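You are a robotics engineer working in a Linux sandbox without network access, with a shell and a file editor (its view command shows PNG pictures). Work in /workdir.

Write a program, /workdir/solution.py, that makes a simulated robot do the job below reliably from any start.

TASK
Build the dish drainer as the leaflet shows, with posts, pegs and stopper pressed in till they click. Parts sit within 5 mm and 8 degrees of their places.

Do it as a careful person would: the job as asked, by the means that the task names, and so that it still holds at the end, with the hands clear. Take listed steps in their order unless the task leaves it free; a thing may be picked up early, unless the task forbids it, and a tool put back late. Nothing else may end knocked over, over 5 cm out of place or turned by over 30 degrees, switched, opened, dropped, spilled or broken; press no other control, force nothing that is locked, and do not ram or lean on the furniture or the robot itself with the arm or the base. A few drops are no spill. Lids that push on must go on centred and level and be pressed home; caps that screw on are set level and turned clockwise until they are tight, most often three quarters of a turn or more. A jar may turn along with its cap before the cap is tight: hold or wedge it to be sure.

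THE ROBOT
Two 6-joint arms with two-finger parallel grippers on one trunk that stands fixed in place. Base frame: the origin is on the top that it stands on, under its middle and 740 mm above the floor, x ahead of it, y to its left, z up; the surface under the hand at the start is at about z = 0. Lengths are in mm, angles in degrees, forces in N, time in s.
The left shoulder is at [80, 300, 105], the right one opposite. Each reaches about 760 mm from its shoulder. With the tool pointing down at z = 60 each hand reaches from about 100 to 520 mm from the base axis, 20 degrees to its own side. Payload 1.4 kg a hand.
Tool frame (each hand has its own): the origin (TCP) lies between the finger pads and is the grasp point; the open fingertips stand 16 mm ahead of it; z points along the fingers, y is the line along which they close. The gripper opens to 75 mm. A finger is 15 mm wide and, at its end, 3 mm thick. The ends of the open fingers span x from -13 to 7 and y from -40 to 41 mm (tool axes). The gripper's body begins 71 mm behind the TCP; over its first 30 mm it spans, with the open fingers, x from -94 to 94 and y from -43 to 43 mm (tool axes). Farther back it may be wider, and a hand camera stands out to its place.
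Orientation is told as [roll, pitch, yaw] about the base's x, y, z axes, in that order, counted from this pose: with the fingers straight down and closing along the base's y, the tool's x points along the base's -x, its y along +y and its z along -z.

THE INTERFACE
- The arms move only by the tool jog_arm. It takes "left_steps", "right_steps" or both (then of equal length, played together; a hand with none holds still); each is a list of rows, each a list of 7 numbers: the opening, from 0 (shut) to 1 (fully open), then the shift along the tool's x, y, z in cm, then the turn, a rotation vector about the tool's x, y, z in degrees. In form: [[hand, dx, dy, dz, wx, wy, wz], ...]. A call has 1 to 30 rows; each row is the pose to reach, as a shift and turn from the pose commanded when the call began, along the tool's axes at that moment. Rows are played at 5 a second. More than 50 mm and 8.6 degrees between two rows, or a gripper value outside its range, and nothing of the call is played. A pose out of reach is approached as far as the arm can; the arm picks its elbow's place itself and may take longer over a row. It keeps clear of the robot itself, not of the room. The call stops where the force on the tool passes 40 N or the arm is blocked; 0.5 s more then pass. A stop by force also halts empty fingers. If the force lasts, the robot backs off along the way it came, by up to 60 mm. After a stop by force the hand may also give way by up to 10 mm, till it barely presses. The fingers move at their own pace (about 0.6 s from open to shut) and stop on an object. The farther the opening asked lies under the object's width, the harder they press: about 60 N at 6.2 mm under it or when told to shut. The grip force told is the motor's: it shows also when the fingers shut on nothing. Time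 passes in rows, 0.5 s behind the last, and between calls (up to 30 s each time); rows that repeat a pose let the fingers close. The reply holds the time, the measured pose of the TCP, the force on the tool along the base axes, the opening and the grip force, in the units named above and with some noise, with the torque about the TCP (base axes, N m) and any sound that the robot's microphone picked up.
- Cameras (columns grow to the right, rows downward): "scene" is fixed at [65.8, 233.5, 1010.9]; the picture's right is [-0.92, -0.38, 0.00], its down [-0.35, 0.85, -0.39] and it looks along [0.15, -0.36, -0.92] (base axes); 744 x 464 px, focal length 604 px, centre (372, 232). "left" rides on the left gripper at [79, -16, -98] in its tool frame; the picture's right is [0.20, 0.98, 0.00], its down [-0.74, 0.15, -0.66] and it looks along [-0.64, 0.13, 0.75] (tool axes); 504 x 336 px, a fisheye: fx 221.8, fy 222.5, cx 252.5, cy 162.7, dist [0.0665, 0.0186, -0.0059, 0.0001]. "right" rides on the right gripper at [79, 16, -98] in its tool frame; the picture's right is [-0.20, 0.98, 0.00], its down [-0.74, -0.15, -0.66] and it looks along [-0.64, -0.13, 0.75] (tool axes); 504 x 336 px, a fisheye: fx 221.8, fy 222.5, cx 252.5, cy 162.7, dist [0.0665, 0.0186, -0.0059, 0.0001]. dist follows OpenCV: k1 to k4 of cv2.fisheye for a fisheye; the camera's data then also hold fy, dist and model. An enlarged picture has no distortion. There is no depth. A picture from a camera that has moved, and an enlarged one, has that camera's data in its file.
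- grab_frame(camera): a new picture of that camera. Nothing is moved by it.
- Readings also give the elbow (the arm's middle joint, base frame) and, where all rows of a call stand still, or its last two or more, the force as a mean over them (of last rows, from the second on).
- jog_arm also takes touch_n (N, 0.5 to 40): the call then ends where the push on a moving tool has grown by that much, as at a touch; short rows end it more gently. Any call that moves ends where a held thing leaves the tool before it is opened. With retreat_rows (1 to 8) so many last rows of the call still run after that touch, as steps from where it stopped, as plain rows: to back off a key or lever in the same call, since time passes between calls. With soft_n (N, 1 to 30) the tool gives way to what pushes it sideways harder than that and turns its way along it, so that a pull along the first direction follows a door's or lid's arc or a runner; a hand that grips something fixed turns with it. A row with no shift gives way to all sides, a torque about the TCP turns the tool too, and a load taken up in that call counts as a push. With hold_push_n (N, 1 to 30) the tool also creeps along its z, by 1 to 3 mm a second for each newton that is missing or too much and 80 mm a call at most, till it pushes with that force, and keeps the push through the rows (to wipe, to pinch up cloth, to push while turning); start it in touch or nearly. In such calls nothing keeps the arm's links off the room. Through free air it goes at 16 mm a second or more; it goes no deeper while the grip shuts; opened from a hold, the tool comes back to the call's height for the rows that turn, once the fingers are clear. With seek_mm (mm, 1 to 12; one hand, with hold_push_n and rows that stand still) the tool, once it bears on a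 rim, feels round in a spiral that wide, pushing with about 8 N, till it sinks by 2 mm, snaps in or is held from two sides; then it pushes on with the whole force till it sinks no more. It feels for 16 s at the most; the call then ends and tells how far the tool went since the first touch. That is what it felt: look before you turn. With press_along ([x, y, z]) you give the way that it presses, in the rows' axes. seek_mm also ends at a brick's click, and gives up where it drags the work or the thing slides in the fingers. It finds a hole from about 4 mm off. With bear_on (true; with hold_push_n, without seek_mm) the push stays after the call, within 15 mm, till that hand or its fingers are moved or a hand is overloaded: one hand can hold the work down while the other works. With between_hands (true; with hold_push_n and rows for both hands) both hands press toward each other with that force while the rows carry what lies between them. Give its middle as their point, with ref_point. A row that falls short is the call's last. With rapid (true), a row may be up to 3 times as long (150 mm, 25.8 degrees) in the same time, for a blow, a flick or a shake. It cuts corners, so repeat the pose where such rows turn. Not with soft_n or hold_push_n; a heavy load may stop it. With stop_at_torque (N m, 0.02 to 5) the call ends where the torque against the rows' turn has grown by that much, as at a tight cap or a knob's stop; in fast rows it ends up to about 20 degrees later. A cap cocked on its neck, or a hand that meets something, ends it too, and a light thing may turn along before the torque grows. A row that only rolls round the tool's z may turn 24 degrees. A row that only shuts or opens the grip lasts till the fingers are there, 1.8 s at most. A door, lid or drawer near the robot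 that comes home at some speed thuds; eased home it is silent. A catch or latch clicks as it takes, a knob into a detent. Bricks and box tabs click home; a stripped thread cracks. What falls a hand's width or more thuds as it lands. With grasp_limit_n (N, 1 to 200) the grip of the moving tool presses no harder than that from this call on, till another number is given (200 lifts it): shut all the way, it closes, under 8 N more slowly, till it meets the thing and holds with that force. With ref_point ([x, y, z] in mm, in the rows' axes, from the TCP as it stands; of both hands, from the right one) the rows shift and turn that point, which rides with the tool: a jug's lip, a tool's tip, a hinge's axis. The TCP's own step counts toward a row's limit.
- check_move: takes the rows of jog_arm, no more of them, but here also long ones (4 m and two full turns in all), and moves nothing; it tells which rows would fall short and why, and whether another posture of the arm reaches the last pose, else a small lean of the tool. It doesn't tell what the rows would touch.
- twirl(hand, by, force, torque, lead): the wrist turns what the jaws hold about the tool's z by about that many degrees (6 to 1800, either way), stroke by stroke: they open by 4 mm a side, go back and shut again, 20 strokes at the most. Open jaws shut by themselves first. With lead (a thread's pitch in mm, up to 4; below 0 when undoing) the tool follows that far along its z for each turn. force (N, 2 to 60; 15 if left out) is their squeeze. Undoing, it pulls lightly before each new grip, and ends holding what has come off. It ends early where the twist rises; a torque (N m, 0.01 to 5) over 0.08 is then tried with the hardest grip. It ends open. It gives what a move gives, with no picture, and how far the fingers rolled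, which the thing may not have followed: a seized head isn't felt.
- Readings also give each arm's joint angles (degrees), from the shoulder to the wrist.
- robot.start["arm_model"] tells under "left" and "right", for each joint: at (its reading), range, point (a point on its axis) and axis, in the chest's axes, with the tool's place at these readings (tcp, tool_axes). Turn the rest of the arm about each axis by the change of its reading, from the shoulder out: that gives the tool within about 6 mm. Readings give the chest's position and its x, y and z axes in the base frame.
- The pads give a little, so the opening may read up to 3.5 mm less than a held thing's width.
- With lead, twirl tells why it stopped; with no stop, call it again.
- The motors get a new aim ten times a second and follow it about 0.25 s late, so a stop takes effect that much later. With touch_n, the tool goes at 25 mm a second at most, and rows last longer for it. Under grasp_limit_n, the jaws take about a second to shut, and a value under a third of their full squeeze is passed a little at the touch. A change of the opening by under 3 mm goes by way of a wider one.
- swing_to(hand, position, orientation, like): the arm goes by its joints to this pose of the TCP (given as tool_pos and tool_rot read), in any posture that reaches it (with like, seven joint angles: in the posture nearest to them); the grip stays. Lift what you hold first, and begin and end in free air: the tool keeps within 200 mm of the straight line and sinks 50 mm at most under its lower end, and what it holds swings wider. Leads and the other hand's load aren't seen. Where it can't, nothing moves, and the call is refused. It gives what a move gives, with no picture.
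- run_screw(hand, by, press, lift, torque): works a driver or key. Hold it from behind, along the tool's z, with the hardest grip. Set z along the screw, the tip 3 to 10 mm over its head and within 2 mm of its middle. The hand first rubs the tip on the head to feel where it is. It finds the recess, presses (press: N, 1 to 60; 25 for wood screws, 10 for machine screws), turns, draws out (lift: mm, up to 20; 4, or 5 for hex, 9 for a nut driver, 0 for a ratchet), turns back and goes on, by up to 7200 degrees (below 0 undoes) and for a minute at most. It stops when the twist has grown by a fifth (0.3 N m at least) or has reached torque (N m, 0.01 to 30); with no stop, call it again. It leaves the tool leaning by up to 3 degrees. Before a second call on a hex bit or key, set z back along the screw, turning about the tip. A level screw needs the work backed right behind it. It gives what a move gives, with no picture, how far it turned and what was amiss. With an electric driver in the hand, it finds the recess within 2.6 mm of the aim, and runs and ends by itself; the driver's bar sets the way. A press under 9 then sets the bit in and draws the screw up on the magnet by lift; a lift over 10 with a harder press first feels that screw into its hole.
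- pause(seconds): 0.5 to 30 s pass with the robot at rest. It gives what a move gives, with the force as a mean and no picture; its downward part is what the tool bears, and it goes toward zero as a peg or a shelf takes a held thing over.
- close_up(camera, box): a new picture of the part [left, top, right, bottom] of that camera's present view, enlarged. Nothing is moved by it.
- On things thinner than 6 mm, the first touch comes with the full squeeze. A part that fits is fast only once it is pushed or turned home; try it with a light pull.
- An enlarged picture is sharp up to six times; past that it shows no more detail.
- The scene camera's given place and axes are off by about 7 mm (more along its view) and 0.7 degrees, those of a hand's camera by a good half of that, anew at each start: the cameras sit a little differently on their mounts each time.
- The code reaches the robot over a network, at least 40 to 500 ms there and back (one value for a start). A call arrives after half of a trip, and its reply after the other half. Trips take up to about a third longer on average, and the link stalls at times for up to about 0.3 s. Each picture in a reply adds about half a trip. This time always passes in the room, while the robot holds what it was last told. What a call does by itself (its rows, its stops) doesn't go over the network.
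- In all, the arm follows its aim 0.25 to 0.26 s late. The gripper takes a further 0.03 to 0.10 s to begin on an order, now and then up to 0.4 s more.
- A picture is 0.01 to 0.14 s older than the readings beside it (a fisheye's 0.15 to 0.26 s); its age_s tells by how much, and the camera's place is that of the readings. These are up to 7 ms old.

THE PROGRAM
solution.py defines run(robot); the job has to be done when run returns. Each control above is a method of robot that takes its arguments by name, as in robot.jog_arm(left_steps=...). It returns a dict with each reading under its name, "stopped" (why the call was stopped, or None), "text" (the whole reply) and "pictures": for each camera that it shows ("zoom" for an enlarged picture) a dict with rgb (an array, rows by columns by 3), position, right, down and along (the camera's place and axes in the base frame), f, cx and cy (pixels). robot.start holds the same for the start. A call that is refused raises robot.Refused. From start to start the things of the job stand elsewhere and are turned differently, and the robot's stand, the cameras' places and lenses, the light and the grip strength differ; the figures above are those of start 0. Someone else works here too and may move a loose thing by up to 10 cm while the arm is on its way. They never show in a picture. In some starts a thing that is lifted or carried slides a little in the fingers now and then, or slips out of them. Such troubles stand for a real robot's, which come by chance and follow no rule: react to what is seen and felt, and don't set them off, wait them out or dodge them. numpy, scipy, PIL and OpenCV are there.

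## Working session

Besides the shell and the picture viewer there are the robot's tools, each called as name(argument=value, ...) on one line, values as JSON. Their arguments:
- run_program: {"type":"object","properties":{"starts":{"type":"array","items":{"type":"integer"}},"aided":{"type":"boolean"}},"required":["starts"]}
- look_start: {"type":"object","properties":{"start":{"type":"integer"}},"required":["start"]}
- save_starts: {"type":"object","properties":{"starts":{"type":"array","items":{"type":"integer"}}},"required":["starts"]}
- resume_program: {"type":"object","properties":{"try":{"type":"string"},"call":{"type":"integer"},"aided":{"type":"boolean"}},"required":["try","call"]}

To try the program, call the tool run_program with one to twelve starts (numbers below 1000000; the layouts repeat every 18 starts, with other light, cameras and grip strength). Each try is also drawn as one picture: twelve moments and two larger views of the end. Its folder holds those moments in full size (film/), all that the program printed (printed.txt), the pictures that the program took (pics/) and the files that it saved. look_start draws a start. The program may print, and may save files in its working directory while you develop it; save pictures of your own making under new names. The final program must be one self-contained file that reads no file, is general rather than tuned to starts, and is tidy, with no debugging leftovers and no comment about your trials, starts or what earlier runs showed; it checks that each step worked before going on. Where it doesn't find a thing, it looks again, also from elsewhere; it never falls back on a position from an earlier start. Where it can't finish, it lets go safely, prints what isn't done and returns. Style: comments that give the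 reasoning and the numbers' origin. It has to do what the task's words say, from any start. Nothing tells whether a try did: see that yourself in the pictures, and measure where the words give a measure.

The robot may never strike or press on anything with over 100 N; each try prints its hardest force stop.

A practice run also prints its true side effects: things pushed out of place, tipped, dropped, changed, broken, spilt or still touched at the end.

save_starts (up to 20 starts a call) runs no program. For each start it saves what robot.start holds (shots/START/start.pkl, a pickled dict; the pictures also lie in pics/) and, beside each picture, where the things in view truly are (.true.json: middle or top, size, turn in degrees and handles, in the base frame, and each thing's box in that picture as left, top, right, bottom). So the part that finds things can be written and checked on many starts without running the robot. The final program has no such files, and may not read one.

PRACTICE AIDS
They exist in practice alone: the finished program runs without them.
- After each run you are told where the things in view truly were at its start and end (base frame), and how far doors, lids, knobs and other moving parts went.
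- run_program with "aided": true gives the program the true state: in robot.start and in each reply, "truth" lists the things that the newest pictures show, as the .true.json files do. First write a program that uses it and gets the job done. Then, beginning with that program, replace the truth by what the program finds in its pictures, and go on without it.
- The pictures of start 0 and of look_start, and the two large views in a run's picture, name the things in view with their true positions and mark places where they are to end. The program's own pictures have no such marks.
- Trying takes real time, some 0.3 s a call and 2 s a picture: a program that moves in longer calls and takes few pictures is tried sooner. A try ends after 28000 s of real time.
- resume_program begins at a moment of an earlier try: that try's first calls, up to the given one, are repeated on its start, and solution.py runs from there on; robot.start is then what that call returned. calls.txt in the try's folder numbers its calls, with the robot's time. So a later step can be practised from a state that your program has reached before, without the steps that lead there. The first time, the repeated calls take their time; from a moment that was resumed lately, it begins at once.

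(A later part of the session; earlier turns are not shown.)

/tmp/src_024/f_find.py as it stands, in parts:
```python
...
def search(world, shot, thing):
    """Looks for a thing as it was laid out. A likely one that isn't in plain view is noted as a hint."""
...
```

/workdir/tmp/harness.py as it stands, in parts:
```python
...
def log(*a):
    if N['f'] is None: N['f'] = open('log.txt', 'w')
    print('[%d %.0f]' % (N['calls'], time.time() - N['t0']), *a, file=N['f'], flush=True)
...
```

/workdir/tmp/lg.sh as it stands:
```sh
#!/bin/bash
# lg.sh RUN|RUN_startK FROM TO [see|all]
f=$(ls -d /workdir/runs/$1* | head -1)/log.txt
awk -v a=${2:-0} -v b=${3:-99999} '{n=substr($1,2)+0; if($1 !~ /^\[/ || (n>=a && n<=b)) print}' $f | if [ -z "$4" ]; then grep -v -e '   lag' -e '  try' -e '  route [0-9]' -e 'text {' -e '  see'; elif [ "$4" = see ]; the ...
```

View /workdir/tmp/a.png

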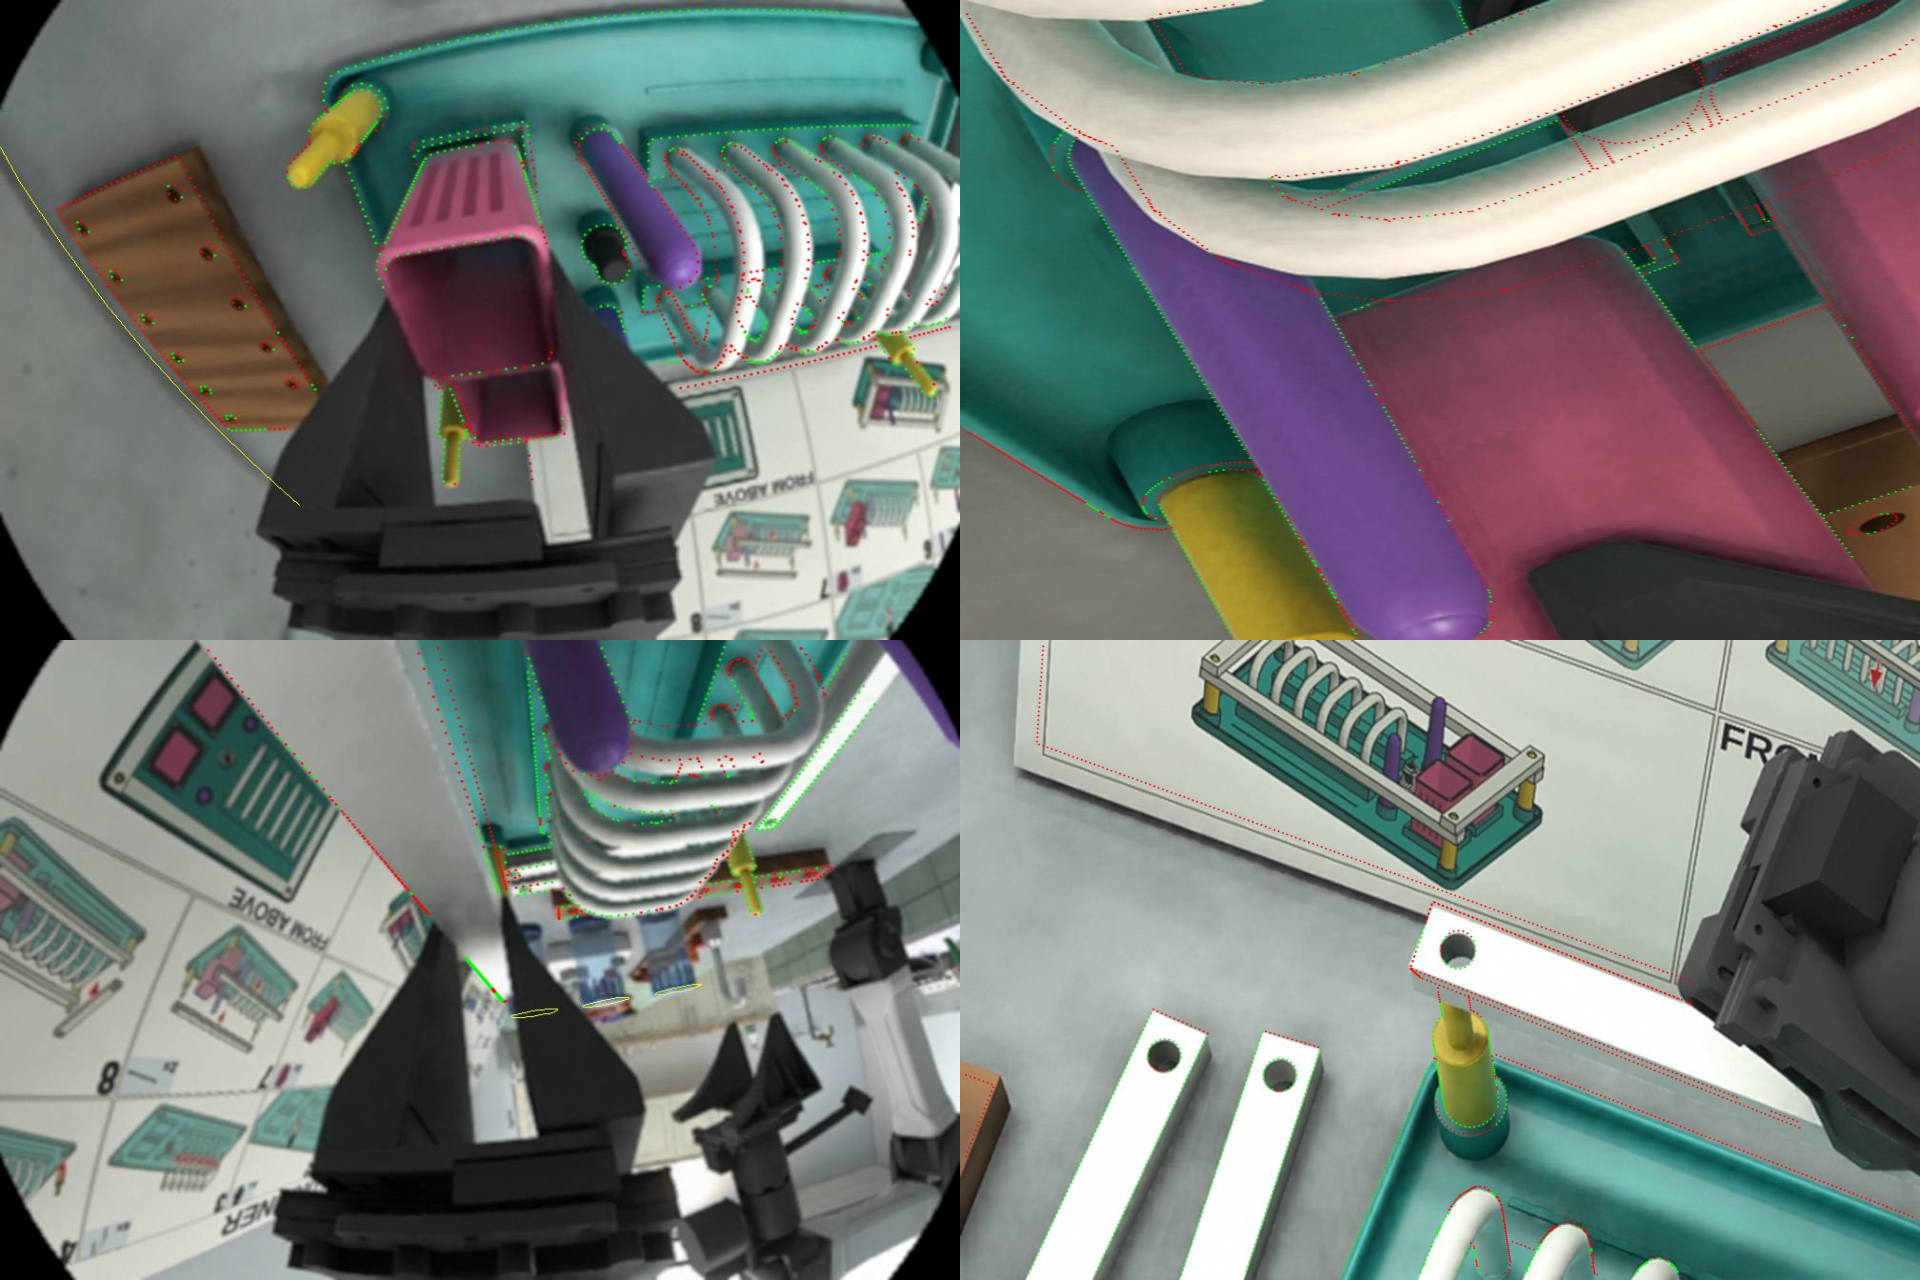

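```bash
cd /workdir; cat > tmp/w9.py <<'E'
import glob,re,sys,collections
pat=sys.argv[1] if len(sys.argv)>1 else '02[2-4]_*'
tot=collections.Counter(); bad=collections.defaultdict(list)
for d in sorted(glob.glob('/workdir/runs/'+pat)):
    kind=None
    for l in open(d+'/log.txt'):
        m=re.search(r'PLAN (\w+( rail)?) ',l)
        if m: kind=m.group(1)
        m=re.search(r'\]  in (\[\[.*\]\]) (\[.*\]) (True|False)',l)
        if m:
            tot[kind]+=1
            if m.group(3)=='False': bad[kind].append((d[-6:].split('t')[-1],l.split()[0][1:],m.group(1),m.group(2)))
for k in tot:
    print(k,tot[k],len(bad[k]))
    for b in bad[k]: print('    ',*b)
E
python3 tmp/w9.py; tmp/lg.sh 024_start34 355 412 | cut -c1-150
```

```text
stopper 20 0
hoop 119 5
     24 41 [[-0.9, 0.3, 17.8], [-1.1, 0.3, 17.6]] [-4.2  0.3  3.9]
     26 126 [[3.3, -0.3, 16.0], [3.0, -0.3, 15.5]] [-4.1 -3.6  0.9]
     27 135 [[0.9, -3.4, 18.5], [1.0, -3.4, 19.3]] [0.6 0.9 5.4]
     32 68 [[1.1, -1.6, 14.5], [1.1, -1.6, 14.5]] [3.8 2.7 7. ]
     42 76 [[-2.0, -1.0, 13.1], [-2.3, -1.0, 13.4]] [-0.6 -0.5 11.6]
post 78 0
peg 46 6
     21 226 [[-0.1, -0.0, 13.1]] [-4.3  1.3  5.9]
     21 235 [[0.8, -0.4, 12.1]] [-4.  -1.7 11.7]
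     21 244 [[0.9, 2.3, 12.4]] [-3.  -1.8 10.3]
     28 267 [[8.8, 0.1, 14.0]] [ 1.2 -1.8  8.2]
     34 250 [[-0.4, 0.5, 11.9]] [-0.3  0.3 11.6]
     42 254 [[1.6, 0.1, 10.2]] [0.1 0.5 2.9]
cup 64 26
     21 290 [[0.2, -1.1, 8.0], [0.2, -1.1, 8.0]] [1.2 0.  4.6]
     22 243 [[-0.4, -0.6, 7.6], [-0.6, -0.5, 7.4]] [ 1.8 -1.3 13. ]
     24 268 [[-0.4, -1.0, 11.1], [-0.3, -1.1, 11.3]] [ 2.2  0.3 14.2]
     41 268 [[1.0, 0.5, 11.8], [0.9, 0.6, 11.8]] [-1.3 -0.5  3.1]
     26 342 [[-0.0, -1.8, 10.6], [-0.0, -1.8, 10.9]] [-2.6 -1.3  6. ]
     26 358 [[-0.4, -1.3, 7.1], [-0.4, -1.2, 7.3]] [-4.3 -2.9  8.7]
     27 362 [[-6.4, -7.2, 27.2], [-6.2, -7.3, 29.5]] [-2.2  0.3  6.5]
     27 378 [[-6.0, -6.0, 27.1], [-5.8, -6.1, 29.2]] [-4.3 -0.8  4.2]
     27 418 [[-0.3, -2.8, 12.0], [-0.2, -2.8, 12.3]] [ 2.1 -0.8 13.7]
     29 276 [[0.0, 2.4, 9.8], [-0.4, 2.7, 9.4]] [-1.9 -0.7 11.1]
     31 271 [[1.5, 5.1, 10.9], [1.5, 5.2, 10.0]] [-2.6 -0.2  5.4]
     32 292 [[1.7, -0.9, 11.0], [1.5, -0.7, 10.6]] [-1.7 -1.3  8.4]
     32 327 [[1.5, -1.6, 7.4], [1.5, -1.6, 7.7]] [ 2.   1.1 12. ]
     32 336 [[0.7, -1.8, 11.9], [0.8, -1.9, 12.1]] [-2.8 -0.4  2.8]
     32 346 [[0.4, -1.2, 7.4], [0.4, -1.2, 7.3]] [-0.5 -0.9  9.5]
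     32 356 [[1.3, -1.4, 7.6], [1.3, -1.3, 7.4]] [-0.4 -0.9  9.4]
     35 264 [[-0.5, -0.3, 7.9], [-0.5, -0.3, 7.9]] [-0.2 -0.1 12.7]
     35 274 [[0.6, -1.1, 12.6], [0.4, -0.9, 12.6]] [-2.1 -0.3  5.5]
     35 284 [[-0.6, -0.2, 7.9], [-0.4, -0.4, 7.8]] [-2.4  0.6  9.2]
     37 306 [[-0.0, 0.7, 11.8], [-0.2, 0.8, 11.7]] [-3.7 -0.6  3.5]
     38 295 [[-1.2, -0.2, 11.6], [-1.3, -0.1, 11.5]] [ 0.  -1.5  9.5]
     38 305 [[-1.0, -0.3, 11.9], [-0.9, -0.3, 11.6]] [ 1.6 -1.7 11. ]
     39 326 [[3.3, -1.4, 11.2], [3.2, -1.3, 10.8]] [-2.6  2.9 10.2]
     39 335 [[5.0, 0.0, 12.0], [4.8, 0.2, 11.2]] [-1.4  1.3  5.7]
     42 281 [[1.5, 0.3, 11.0], [1.5, 0.3, 10.8]] [ 0.7  1.3 10.8]
     42 292 [[0.1, -1.9, 11.6], [-0.1, -1.8, 11.6]] [ 0.7  0.  10. ]
long rail 42 8
     29 340 [[-1.1, 3.3, 26.1], [-1.1, 4.4, 28.1]] [-1.4  1.4 23.2]
     29 363 [[0.5, 2.7, 30.9], [1.4, 0.2, 7.8]] [-0.4 -2.8  4.6]
     31 329 [[-0.7, -2.7, 28.5], [-0.3, 0.6, 14.9]] [0.5 1.  5.3]
     31 348 [[2.9, -3.1, 27.5], [3.1, -14.2, 27.1]] [ 0.2 -7.  35.1]
     32 423 [[1.1, 2.3, 19.9], [1.3, 4.5, 31.8]] [7.9 2.4 1. ]
     37 407 [[-5.3, 1.0, 24.6], [-5.2, 2.0, 31.5]] [ 0.6 -0.1 23.8]
     37 469 [[-0.1, 0.7, 28.7], [-0.1, 0.3, 27.6]] [ 1.  -1.2 14.2]
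     38 386 [[-2.2, -1.1, 13.8], [-1.3, 3.6, 35.3]] [0.3 1.  4.6]
short rail 37 5
     34 371 [[-6.1, 0.9, 16.4], [-6.1, -1.3, 20.1]] [ 0.6 -1.  17.7]
     34 386 [[7.9, 0.3, 18.5], [7.9, -0.9, 16.8]] [ 0.9 -1.3 20.4]
     34 397 [[-6.7, 0.7, 2.6], [-5.5, 0.8, 21.9]] [ 6.9 -2.3  4.5]
     34 408 [[-2.5, 1.0, 3.7], [-1.6, -0.0, 20.4]] [ 5.1 -1.6  4.2]
     34 427 [[-9.3, 0.4, 15.7], [-9.2, -0.1, 18.2]] [-3.9 -0.7 23.1]
[355 1426]  shut 17.4 [-1.2   0.78 -0.09 -0.43 -0.26 -0.26] [-0.9 -1.9  2.2]
[356 1429]  put cost [1.36]
[356 1429]  near 1.5 16.1
[359 1450]  tips [[2.6, -2.5, 33.5], [2.7, 1.1, 29.3]] 1.13
[360 1455]  above [[2.6, -2.5, 33.5], [2.7, 1.1, 29.3]] 1.13
[361 1462]  aim  [[-6.6, -0.6, 21.3], [-6.5, -1.3, 25.7]]
[362 1466]  tips [[-7.5, -0.2, 21.3], [-7.5, -1.4, 25.9]] 0.99
[363 1475]  aim  [[-6.0, 0.3, 21.7], [-6.0, -0.9, 25.3]]
[364 1477]  tips [[-6.4, 0.0, 21.6], [-6.3, -1.1, 25.2]] 0.94
[365 1485]  aim  [[-6.0, 0.4, 21.4], [-6.0, -0.5, 24.4]]
[366 1487]  tips [[-6.0, 0.5, 21.6], [-6.0, -0.5, 24.5]] 0.91
[367 1496]  aim  [[-5.5, 0.6, 21.2], [-5.5, -0.2, 24.1]]
[368 1500]  tips [[-5.5, 0.5, 21.4], [-5.5, -0.2, 24.5]] 0.9
[370 1514]   WIDER short rail 0.51 88
[371 1520]  above [[-5.2, 1.5, 17.9], [-5.2, -1.6, 20.3]] 1.83
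[371 1520]  half [[-5.2, 1.5, 17.9], [-5.2, -1.6, 20.3]] [ 0.6 -1.  17.7]
[371 1520]  in [[-6.1, 0.9, 16.4], [-6.1, -1.3, 20.1]] [ 0.6 -1.  17.7] False
[374 1532]  tips [[-5.7, 1.8, 39.8], [-5.7, -0.4, 41.9]] 1.42
[375 1536]  above [[-5.7, 1.8, 39.8], [-5.7, -0.4, 41.9]] 1.42
[375 1536]  aside [[-5.7, 1.8, 39.8], [-5.7, -0.4, 41.9]] 1.42 False
[376 1542]  aim  [[-2.9, -0.1, 20.8], [-2.9, -0.8, 22.3]]
[377 1546]  tips [[-3.3, 0.8, 20.4], [-3.3, -0.1, 22.2]] 1.33
[378 1554]  aim  [[-2.7, 0.7, 20.7], [-2.7, -0.2, 22.2]]
[379 1557]  tips [[-2.7, 1.1, 20.9], [-2.7, 0.4, 22.6]] 1.3
[380 1566]  aim  [[-2.6, 0.4, 20.8], [-2.6, -0.4, 22.1]]
[381 1570]  tips [[-2.5, 0.8, 21.1], [-2.5, -0.1, 22.6]] 1.29
[382 1577]  aim  [[-2.6, 0.3, 20.7], [-2.6, -0.5, 22.3]]
[383 1582]  tips [[-2.4, 0.3, 20.7], [-2.4, -0.4, 22.2]] 1.28
[385 1596]   WIDER short rail 0.74 124
[386 1604]  above [[9.2, 0.1, 19.9], [9.3, -2.0, 16.5]] 2.0
[386 1604]  half [[9.2, 0.1, 19.9], [9.3, -2.0, 16.5]] [ 0.9 -1.3 20.4]
[386 1604]  in [[7.9, 0.3, 18.5], [7.9, -0.9, 16.8]] [ 0.9 -1.3 20.4] False
[389 1615]  tips [[7.9, 1.0, 40.2], [7.9, -0.1, 38.7]] 1.41
[390 1619]  above [[7.9, 1.0, 40.2], [7.9, -0.1, 38.7]] 1.41
[390 1619]  aside [[7.9, 1.0, 40.2], [7.9, -0.1, 38.7]] 1.41 False
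[390 1619]  put cost [8.8]
[390 1619]  near 0.8 16.1
[393 1631]  aim  [[-0.7, 0.7, 21.2], [-0.7, 0.3, 20.8]]
[394 1634]  tips [[-0.4, 0.6, 21.5], [-0.4, 0.2, 21.0]] 1.25
[396 1645]   WIDER short rail 0.48 87
[397 1650]  above [[-6.4, 0.3, 2.4], [-5.3, 0.1, 21.4]] 4.39
[397 1650]  half [[-6.4, 0.3, 2.4], [-5.3, 0.1, 21.4]] [ 6.9 -2.3  4.5]
[397 1650]  in [[-6.7, 0.7, 2.6], [-5.5, 0.8, 21.9]] [ 6.9 -2.3  4.5] False
[400 1659]  tips [[-2.0, 0.8, 31.9], [-1.0, 0.9, 50.1]] 1.56
[401 1662]  above [[-2.0, 0.8, 31.9], [-1.0, 0.9, 50.1]] 1.56
[401 1662]  aside [[-2.0, 0.8, 31.9], [-1.0, 0.9, 50.1]] 1.56 False
[402 1667]  aim  [[-1.1, 0.9, 20.3], [-1.1, 0.4, 21.2]]
[403 1669]  tips [[-1.1, 0.8, 20.7], [-1.1, 0.4, 21.5]] 1.5
[404 1675]  aim  [[-0.9, 0.5, 20.6], [-0.9, -0.0, 21.0]]
[405 1678]  tips [[-1.0, 0.7, 21.0], [-1.0, 0.2, 21.5]] 1.48
[407 1689]   WIDER short rail 0.41 81
[408 1694]  above [[-1.8, 0.9, 2.8], [-1.0, -0.7, 18.9]] 2.19
[408 1694]  half [[-1.8, 0.9, 2.8], [-1.0, -0.7, 18.9]] [ 5.1 -1.6  4.2]
[408 1694]  in [[-2.5, 1.0, 3.7], [-1.6, -0.0, 20.4]] [ 5.1 -1.6  4.2] False
[410 1700] TROUBLE the short rail does not go in
[410 1700] MARK trouble
```

```bash
cd /workdir; tmp/lg.sh 024_start34 349 366 all | cut -c1-220 | grep -v "  try"; python3 - <<'E'
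import cv2,numpy as np,glob
print(sorted(glob.glob('/workdir/runs/024_start34/st/fit03[56]*')))
ims=[cv2.resize(cv2.imread('/workdir/runs/024_start34/st/fit%04d.jpg'%k),(960,640)) for k in (359,364,385,386)]
cv2.imwrite('/workdir/tmp/a.png',np.vstack([np.hstack(ims[:2]),np.hstack(ims[2:])]))
E
```

```text
[349 1404]   see right tray 0.75 140 [ 0.25 -0.58  0.13 -0.01  0.   -0.07] [ 402.8  -264.27   -2.76] True
[349 1404]   see right long rail 0.98 205 [-0.23 -0.75 -0.67 -2.54  0.09 -0.07] [ 321.23 -266.78   58.82] True
[349 1405] MARK done 16 long rail
[350 1409] PLAN short rail right 3.2 [79.   0.  19.9] [ 0.21  0.   -0.98] [ 125.16 -163.38    0.24] [0. 0. 1.] 18 
[351 1412]  near 0.9 22.5
[351 1412]   route 3 0 22.1 [25.65 22.52] [111.43  49.44] 111 False
[352 1417]    lag [ 0.17 -0.41  0.35 -0.31 -0.06  0.13] [ 1. -1.  1. -1. -1.  1.] band [0.06 0.1  0.16 0.33 0.37 0.52] bias [-0.04 -0.02 -0.09  0.1   0.21 -0.07] [1.9 3.3 0.5]
[353 1420]   see right holder 0.99 143 [ 0.01  1.53  0.47  0.18  0.17 -0.14] [234.2  -22.06   0.38] True
[353 1420]   see right short rail 1.0 56 [-0.28 -1.27 -0.82 -0.04  0.08 -0.21] [390.9  -74.26  -0.17] True
[353 1421]   see right short rail 0.91 99 [ 1.77 -0.18  0.07  0.01 -0.04  0.11] [ 125.64 -161.91    0.26] True
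[353 1421]  pre [-2.53  1.08  0.18 -0.17 -0.43  0.08]
[354 1424]    lag [-0.06  0.13 -0.11 -0.11 -0.48 -0.2 ] [ 1.  1.  1. -1.  1.  1.] band [0.09 0.19 0.23 0.39 0.38 0.55] bias [ 0.02 -0.16  0.03 -0.01  0.19 -0.02] [-0.2 -0.5  1.8]
[354 1424]  at [-1.04  0.74  0.28 -0.42 -0.16 -0.18] [-0.2 -0.5  1.8]
[355 1426]  shut 17.4 [-1.2   0.78 -0.09 -0.43 -0.26 -0.26] [-0.9 -1.9  2.2]
[356 1429]  put cost [1.36]
[356 1429]  near 1.5 16.1
[356 1429]   route 3 0 15.1 [15.08 16.11] [ 42.27 121.39] 188 True
[358 1446]    lag [ 0.09  0.07  0.17  0.14 -0.09  0.08] [-1.  1. -1.  1. -1. -1.] band [0.08 0.21 0.2  0.41 0.28 0.51] bias [-0.   -0.11 -0.01 -0.05  0.02 -0.1 ] [-4.1  1.3 -2.3]
[359 1449]   see right tray 0.74 52 [-0.05 -0.39  0.08 -0.01 -0.02  0.19] [ 402.67 -264.55   -2.78] True
[359 1450]   see right short rail 0.86 145 [ 2.06  0.74 -0.49 -3.14 -1.16 -1.01] [ 410.66 -408.41  103.11] True
[359 1450]  tips [[2.6, -2.5, 33.5], [2.7, 1.1, 29.3]] 1.13
[360 1455]  above [[2.6, -2.5, 33.5], [2.7, 1.1, 29.3]] 1.13
[361 1462]    lag [-0.01 -0.21  0.41 -1.61 -0.71  0.37] [ 1. -1.  1. -1.  1.  1.] band [0.06 0.23 0.17 0.44 0.3  0.49] bias [ 0.03 -0.09  0.05  0.   -0.01 -0.07] [ 6.2 -2.   3. ]
[361 1462]  aim  [[-6.6, -0.6, 21.3], [-6.5, -1.3, 25.7]]
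[362 1465]   see right tray 0.76 69 [ 0.1   1.33  0.02  0.05  0.05 -0.16] [ 403.4  -264.6    -2.78] True
[362 1466]  tips [[-7.5, -0.2, 21.3], [-7.5, -1.4, 25.9]] 0.99
[363 1475]    lag [ 0.04 -0.06  0.25 -1.47 -0.32  0.57] [ 1. -1.  1. -1.  1.  1.] band [0.06 0.23 0.17 0.44 0.3  0.49] bias [ 0.03 -0.09  0.05  0.   -0.01 -0.07] [ 5.3 -2.3  3.7]
[363 1475]  aim  [[-6.0, 0.3, 21.7], [-6.0, -0.9, 25.3]]
[364 1477]   see right tray 0.77 70 [-0.33  0.32  0.1  -0.01  0.04 -0.01] [ 403.6  -264.53   -2.77] True
[364 1477]  tips [[-6.4, 0.0, 21.6], [-6.3, -1.1, 25.2]] 0.94
[365 1485]    lag [-0.03  0.39 -0.58 -0.82 -0.41  0.38] [ 1. -1.  1. -1.  1.  1.] band [0.06 0.23 0.17 0.44 0.3  0.49] bias [ 0.03 -0.09  0.05  0.   -0.01 -0.07] [ 6.7 -1.9  3.9]
[365 1485]  aim  [[-6.0, 0.4, 21.4], [-6.0, -0.5, 24.4]]
[366 1487]   see right tray 0.78 69 [ 0.21  0.14 -0.11 -0.01  0.01 -0.01] [ 403.67 -264.6    -2.77] True
[366 1487]  tips [[-6.0, 0.5, 21.6], [-6.0, -0.5, 24.5]] 0.91
['/workdir/runs/024_start34/st/fit0350.jpg', '/workdir/runs/024_start34/st/fit0353.jpg', '/workdir/runs/024_start34/st/fit0359.jpg', '/workdir/runs/024_start34/st/fit0362.jpg', '/workdir/runs/024_start34/st/fit0364.jpg', '/workdir/runs/024_start34/st/fit0366.jpg', '/workdir/runs/024_start34/st/fit0368.jpg'][ WARN:0@0.019] global loadsave.cpp:275 findDecoder imread_('/workdir/runs/024_start34/st/fit0386.jpg'): can't open/read file: check file path/integrity
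Traceback (most recent call last):
  File "<stdin>", line 3, in <module>
cv2.error: OpenCV(4.12.0) /io/opencv/modules/imgproc/src/resize.cpp:4208: error: (-215:Assertion failed) !ssize.empty() in function 'resize'
```

View /workdir/tmp/a.png

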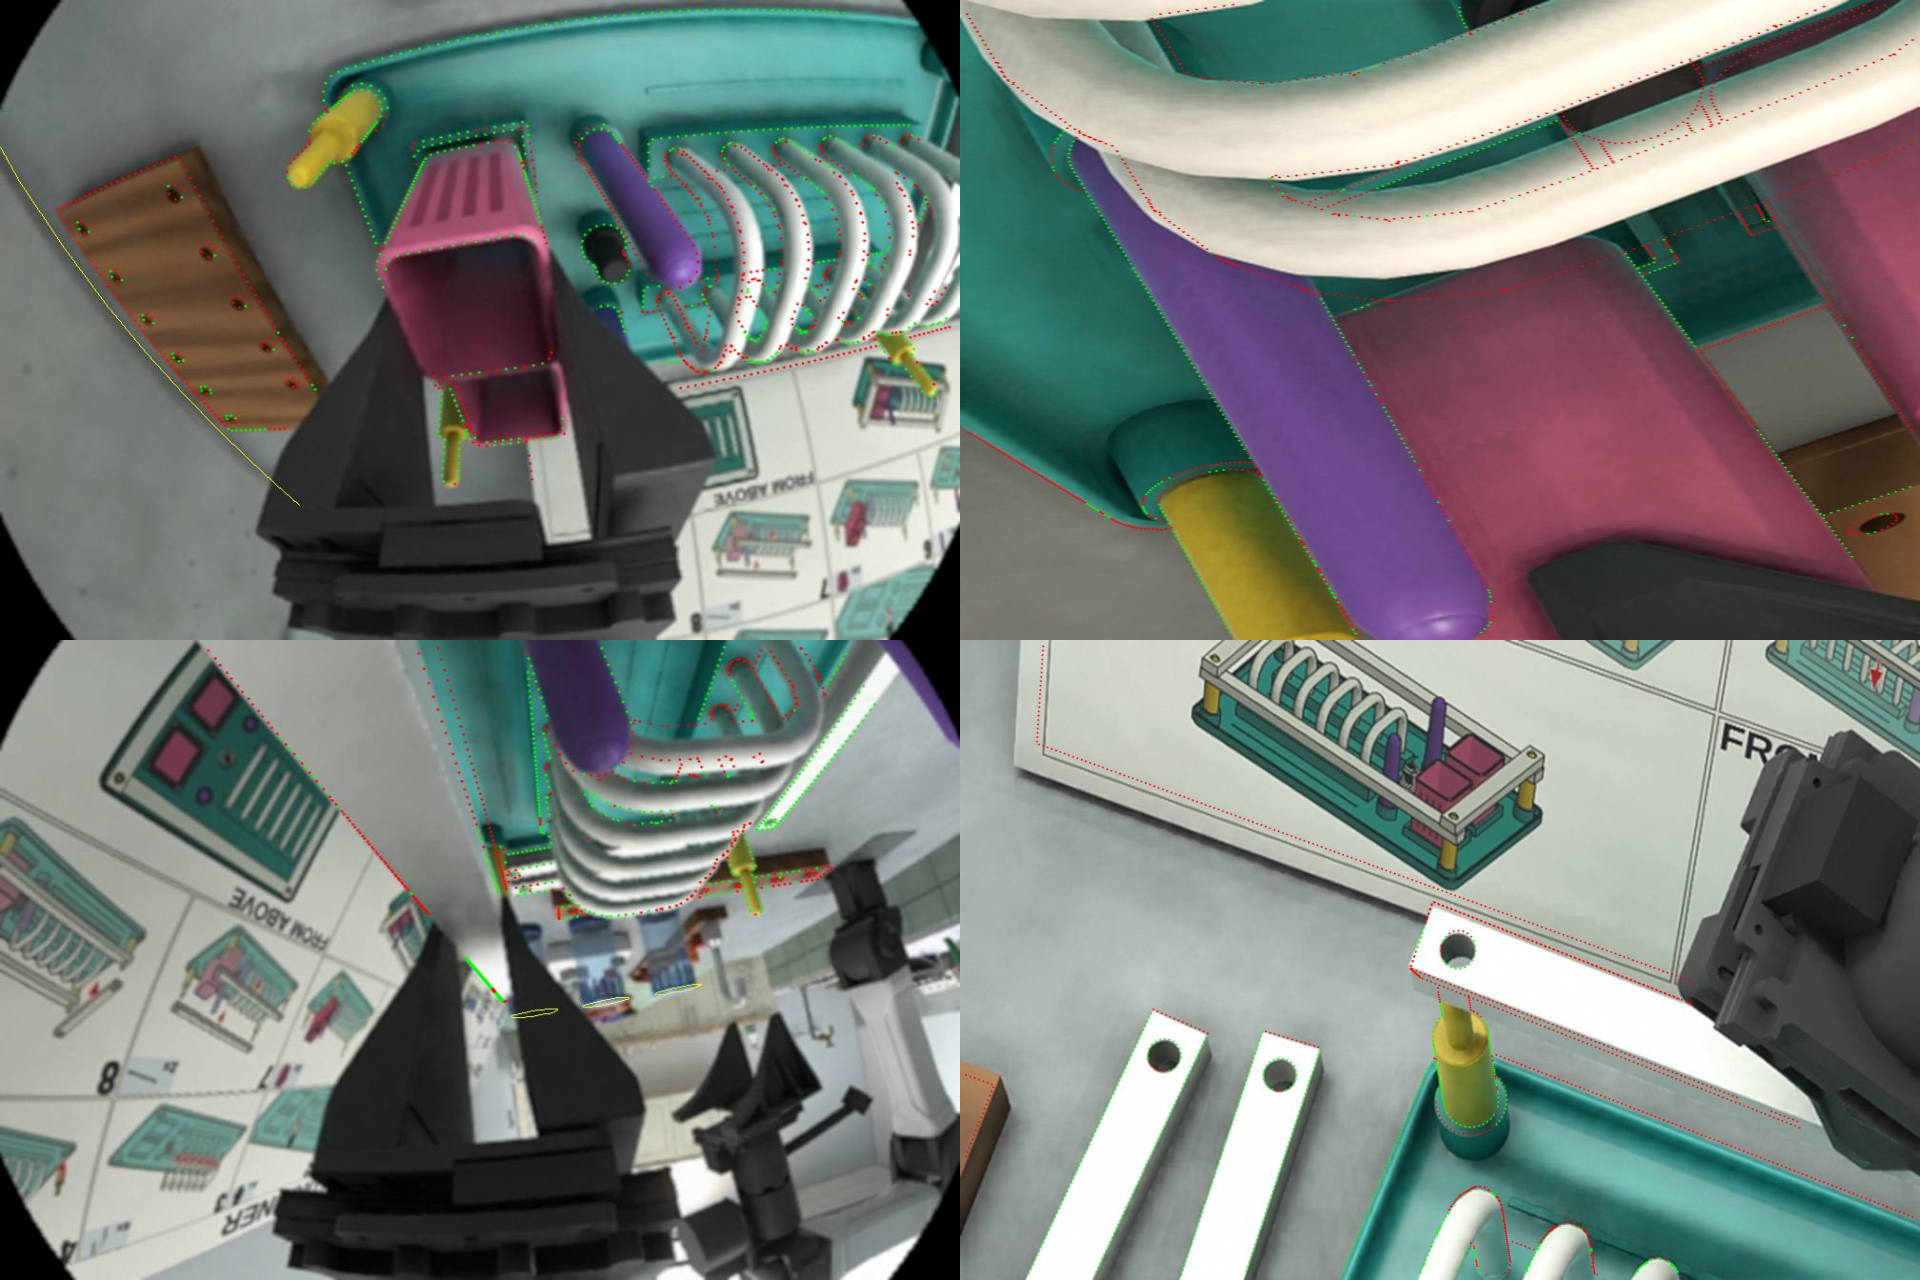

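```bash
cd /workdir; ls; ls src; wc -l src/*; cat build.sh
```

```text
build.sh
pics
runs
shots
solution.py
src
start0
tmp
a_base.py
b_vision.py
c_parts.py
d_arm.py
e_world.py
f_find.py
g_plan.py
h_hand.py
i_look.py
j_job.py
    98 src/a_base.py
   437 src/b_vision.py
   177 src/c_parts.py
    99 src/d_arm.py
   381 src/e_world.py
   267 src/f_find.py
   468 src/g_plan.py
   183 src/h_hand.py
   217 src/i_look.py
   401 src/j_job.py
  2728 total
#!/bin/bash
# build.sh MAIN : development build with the harness and an experiment's main()
cd /workdir; cat src/*.py tmp/harness.py "$1" > solution.py; python3 -m pyflakes solution.py 2>/dev/null | head; python3 -c "import ast;ast.parse(open('solution.py').read())"
```

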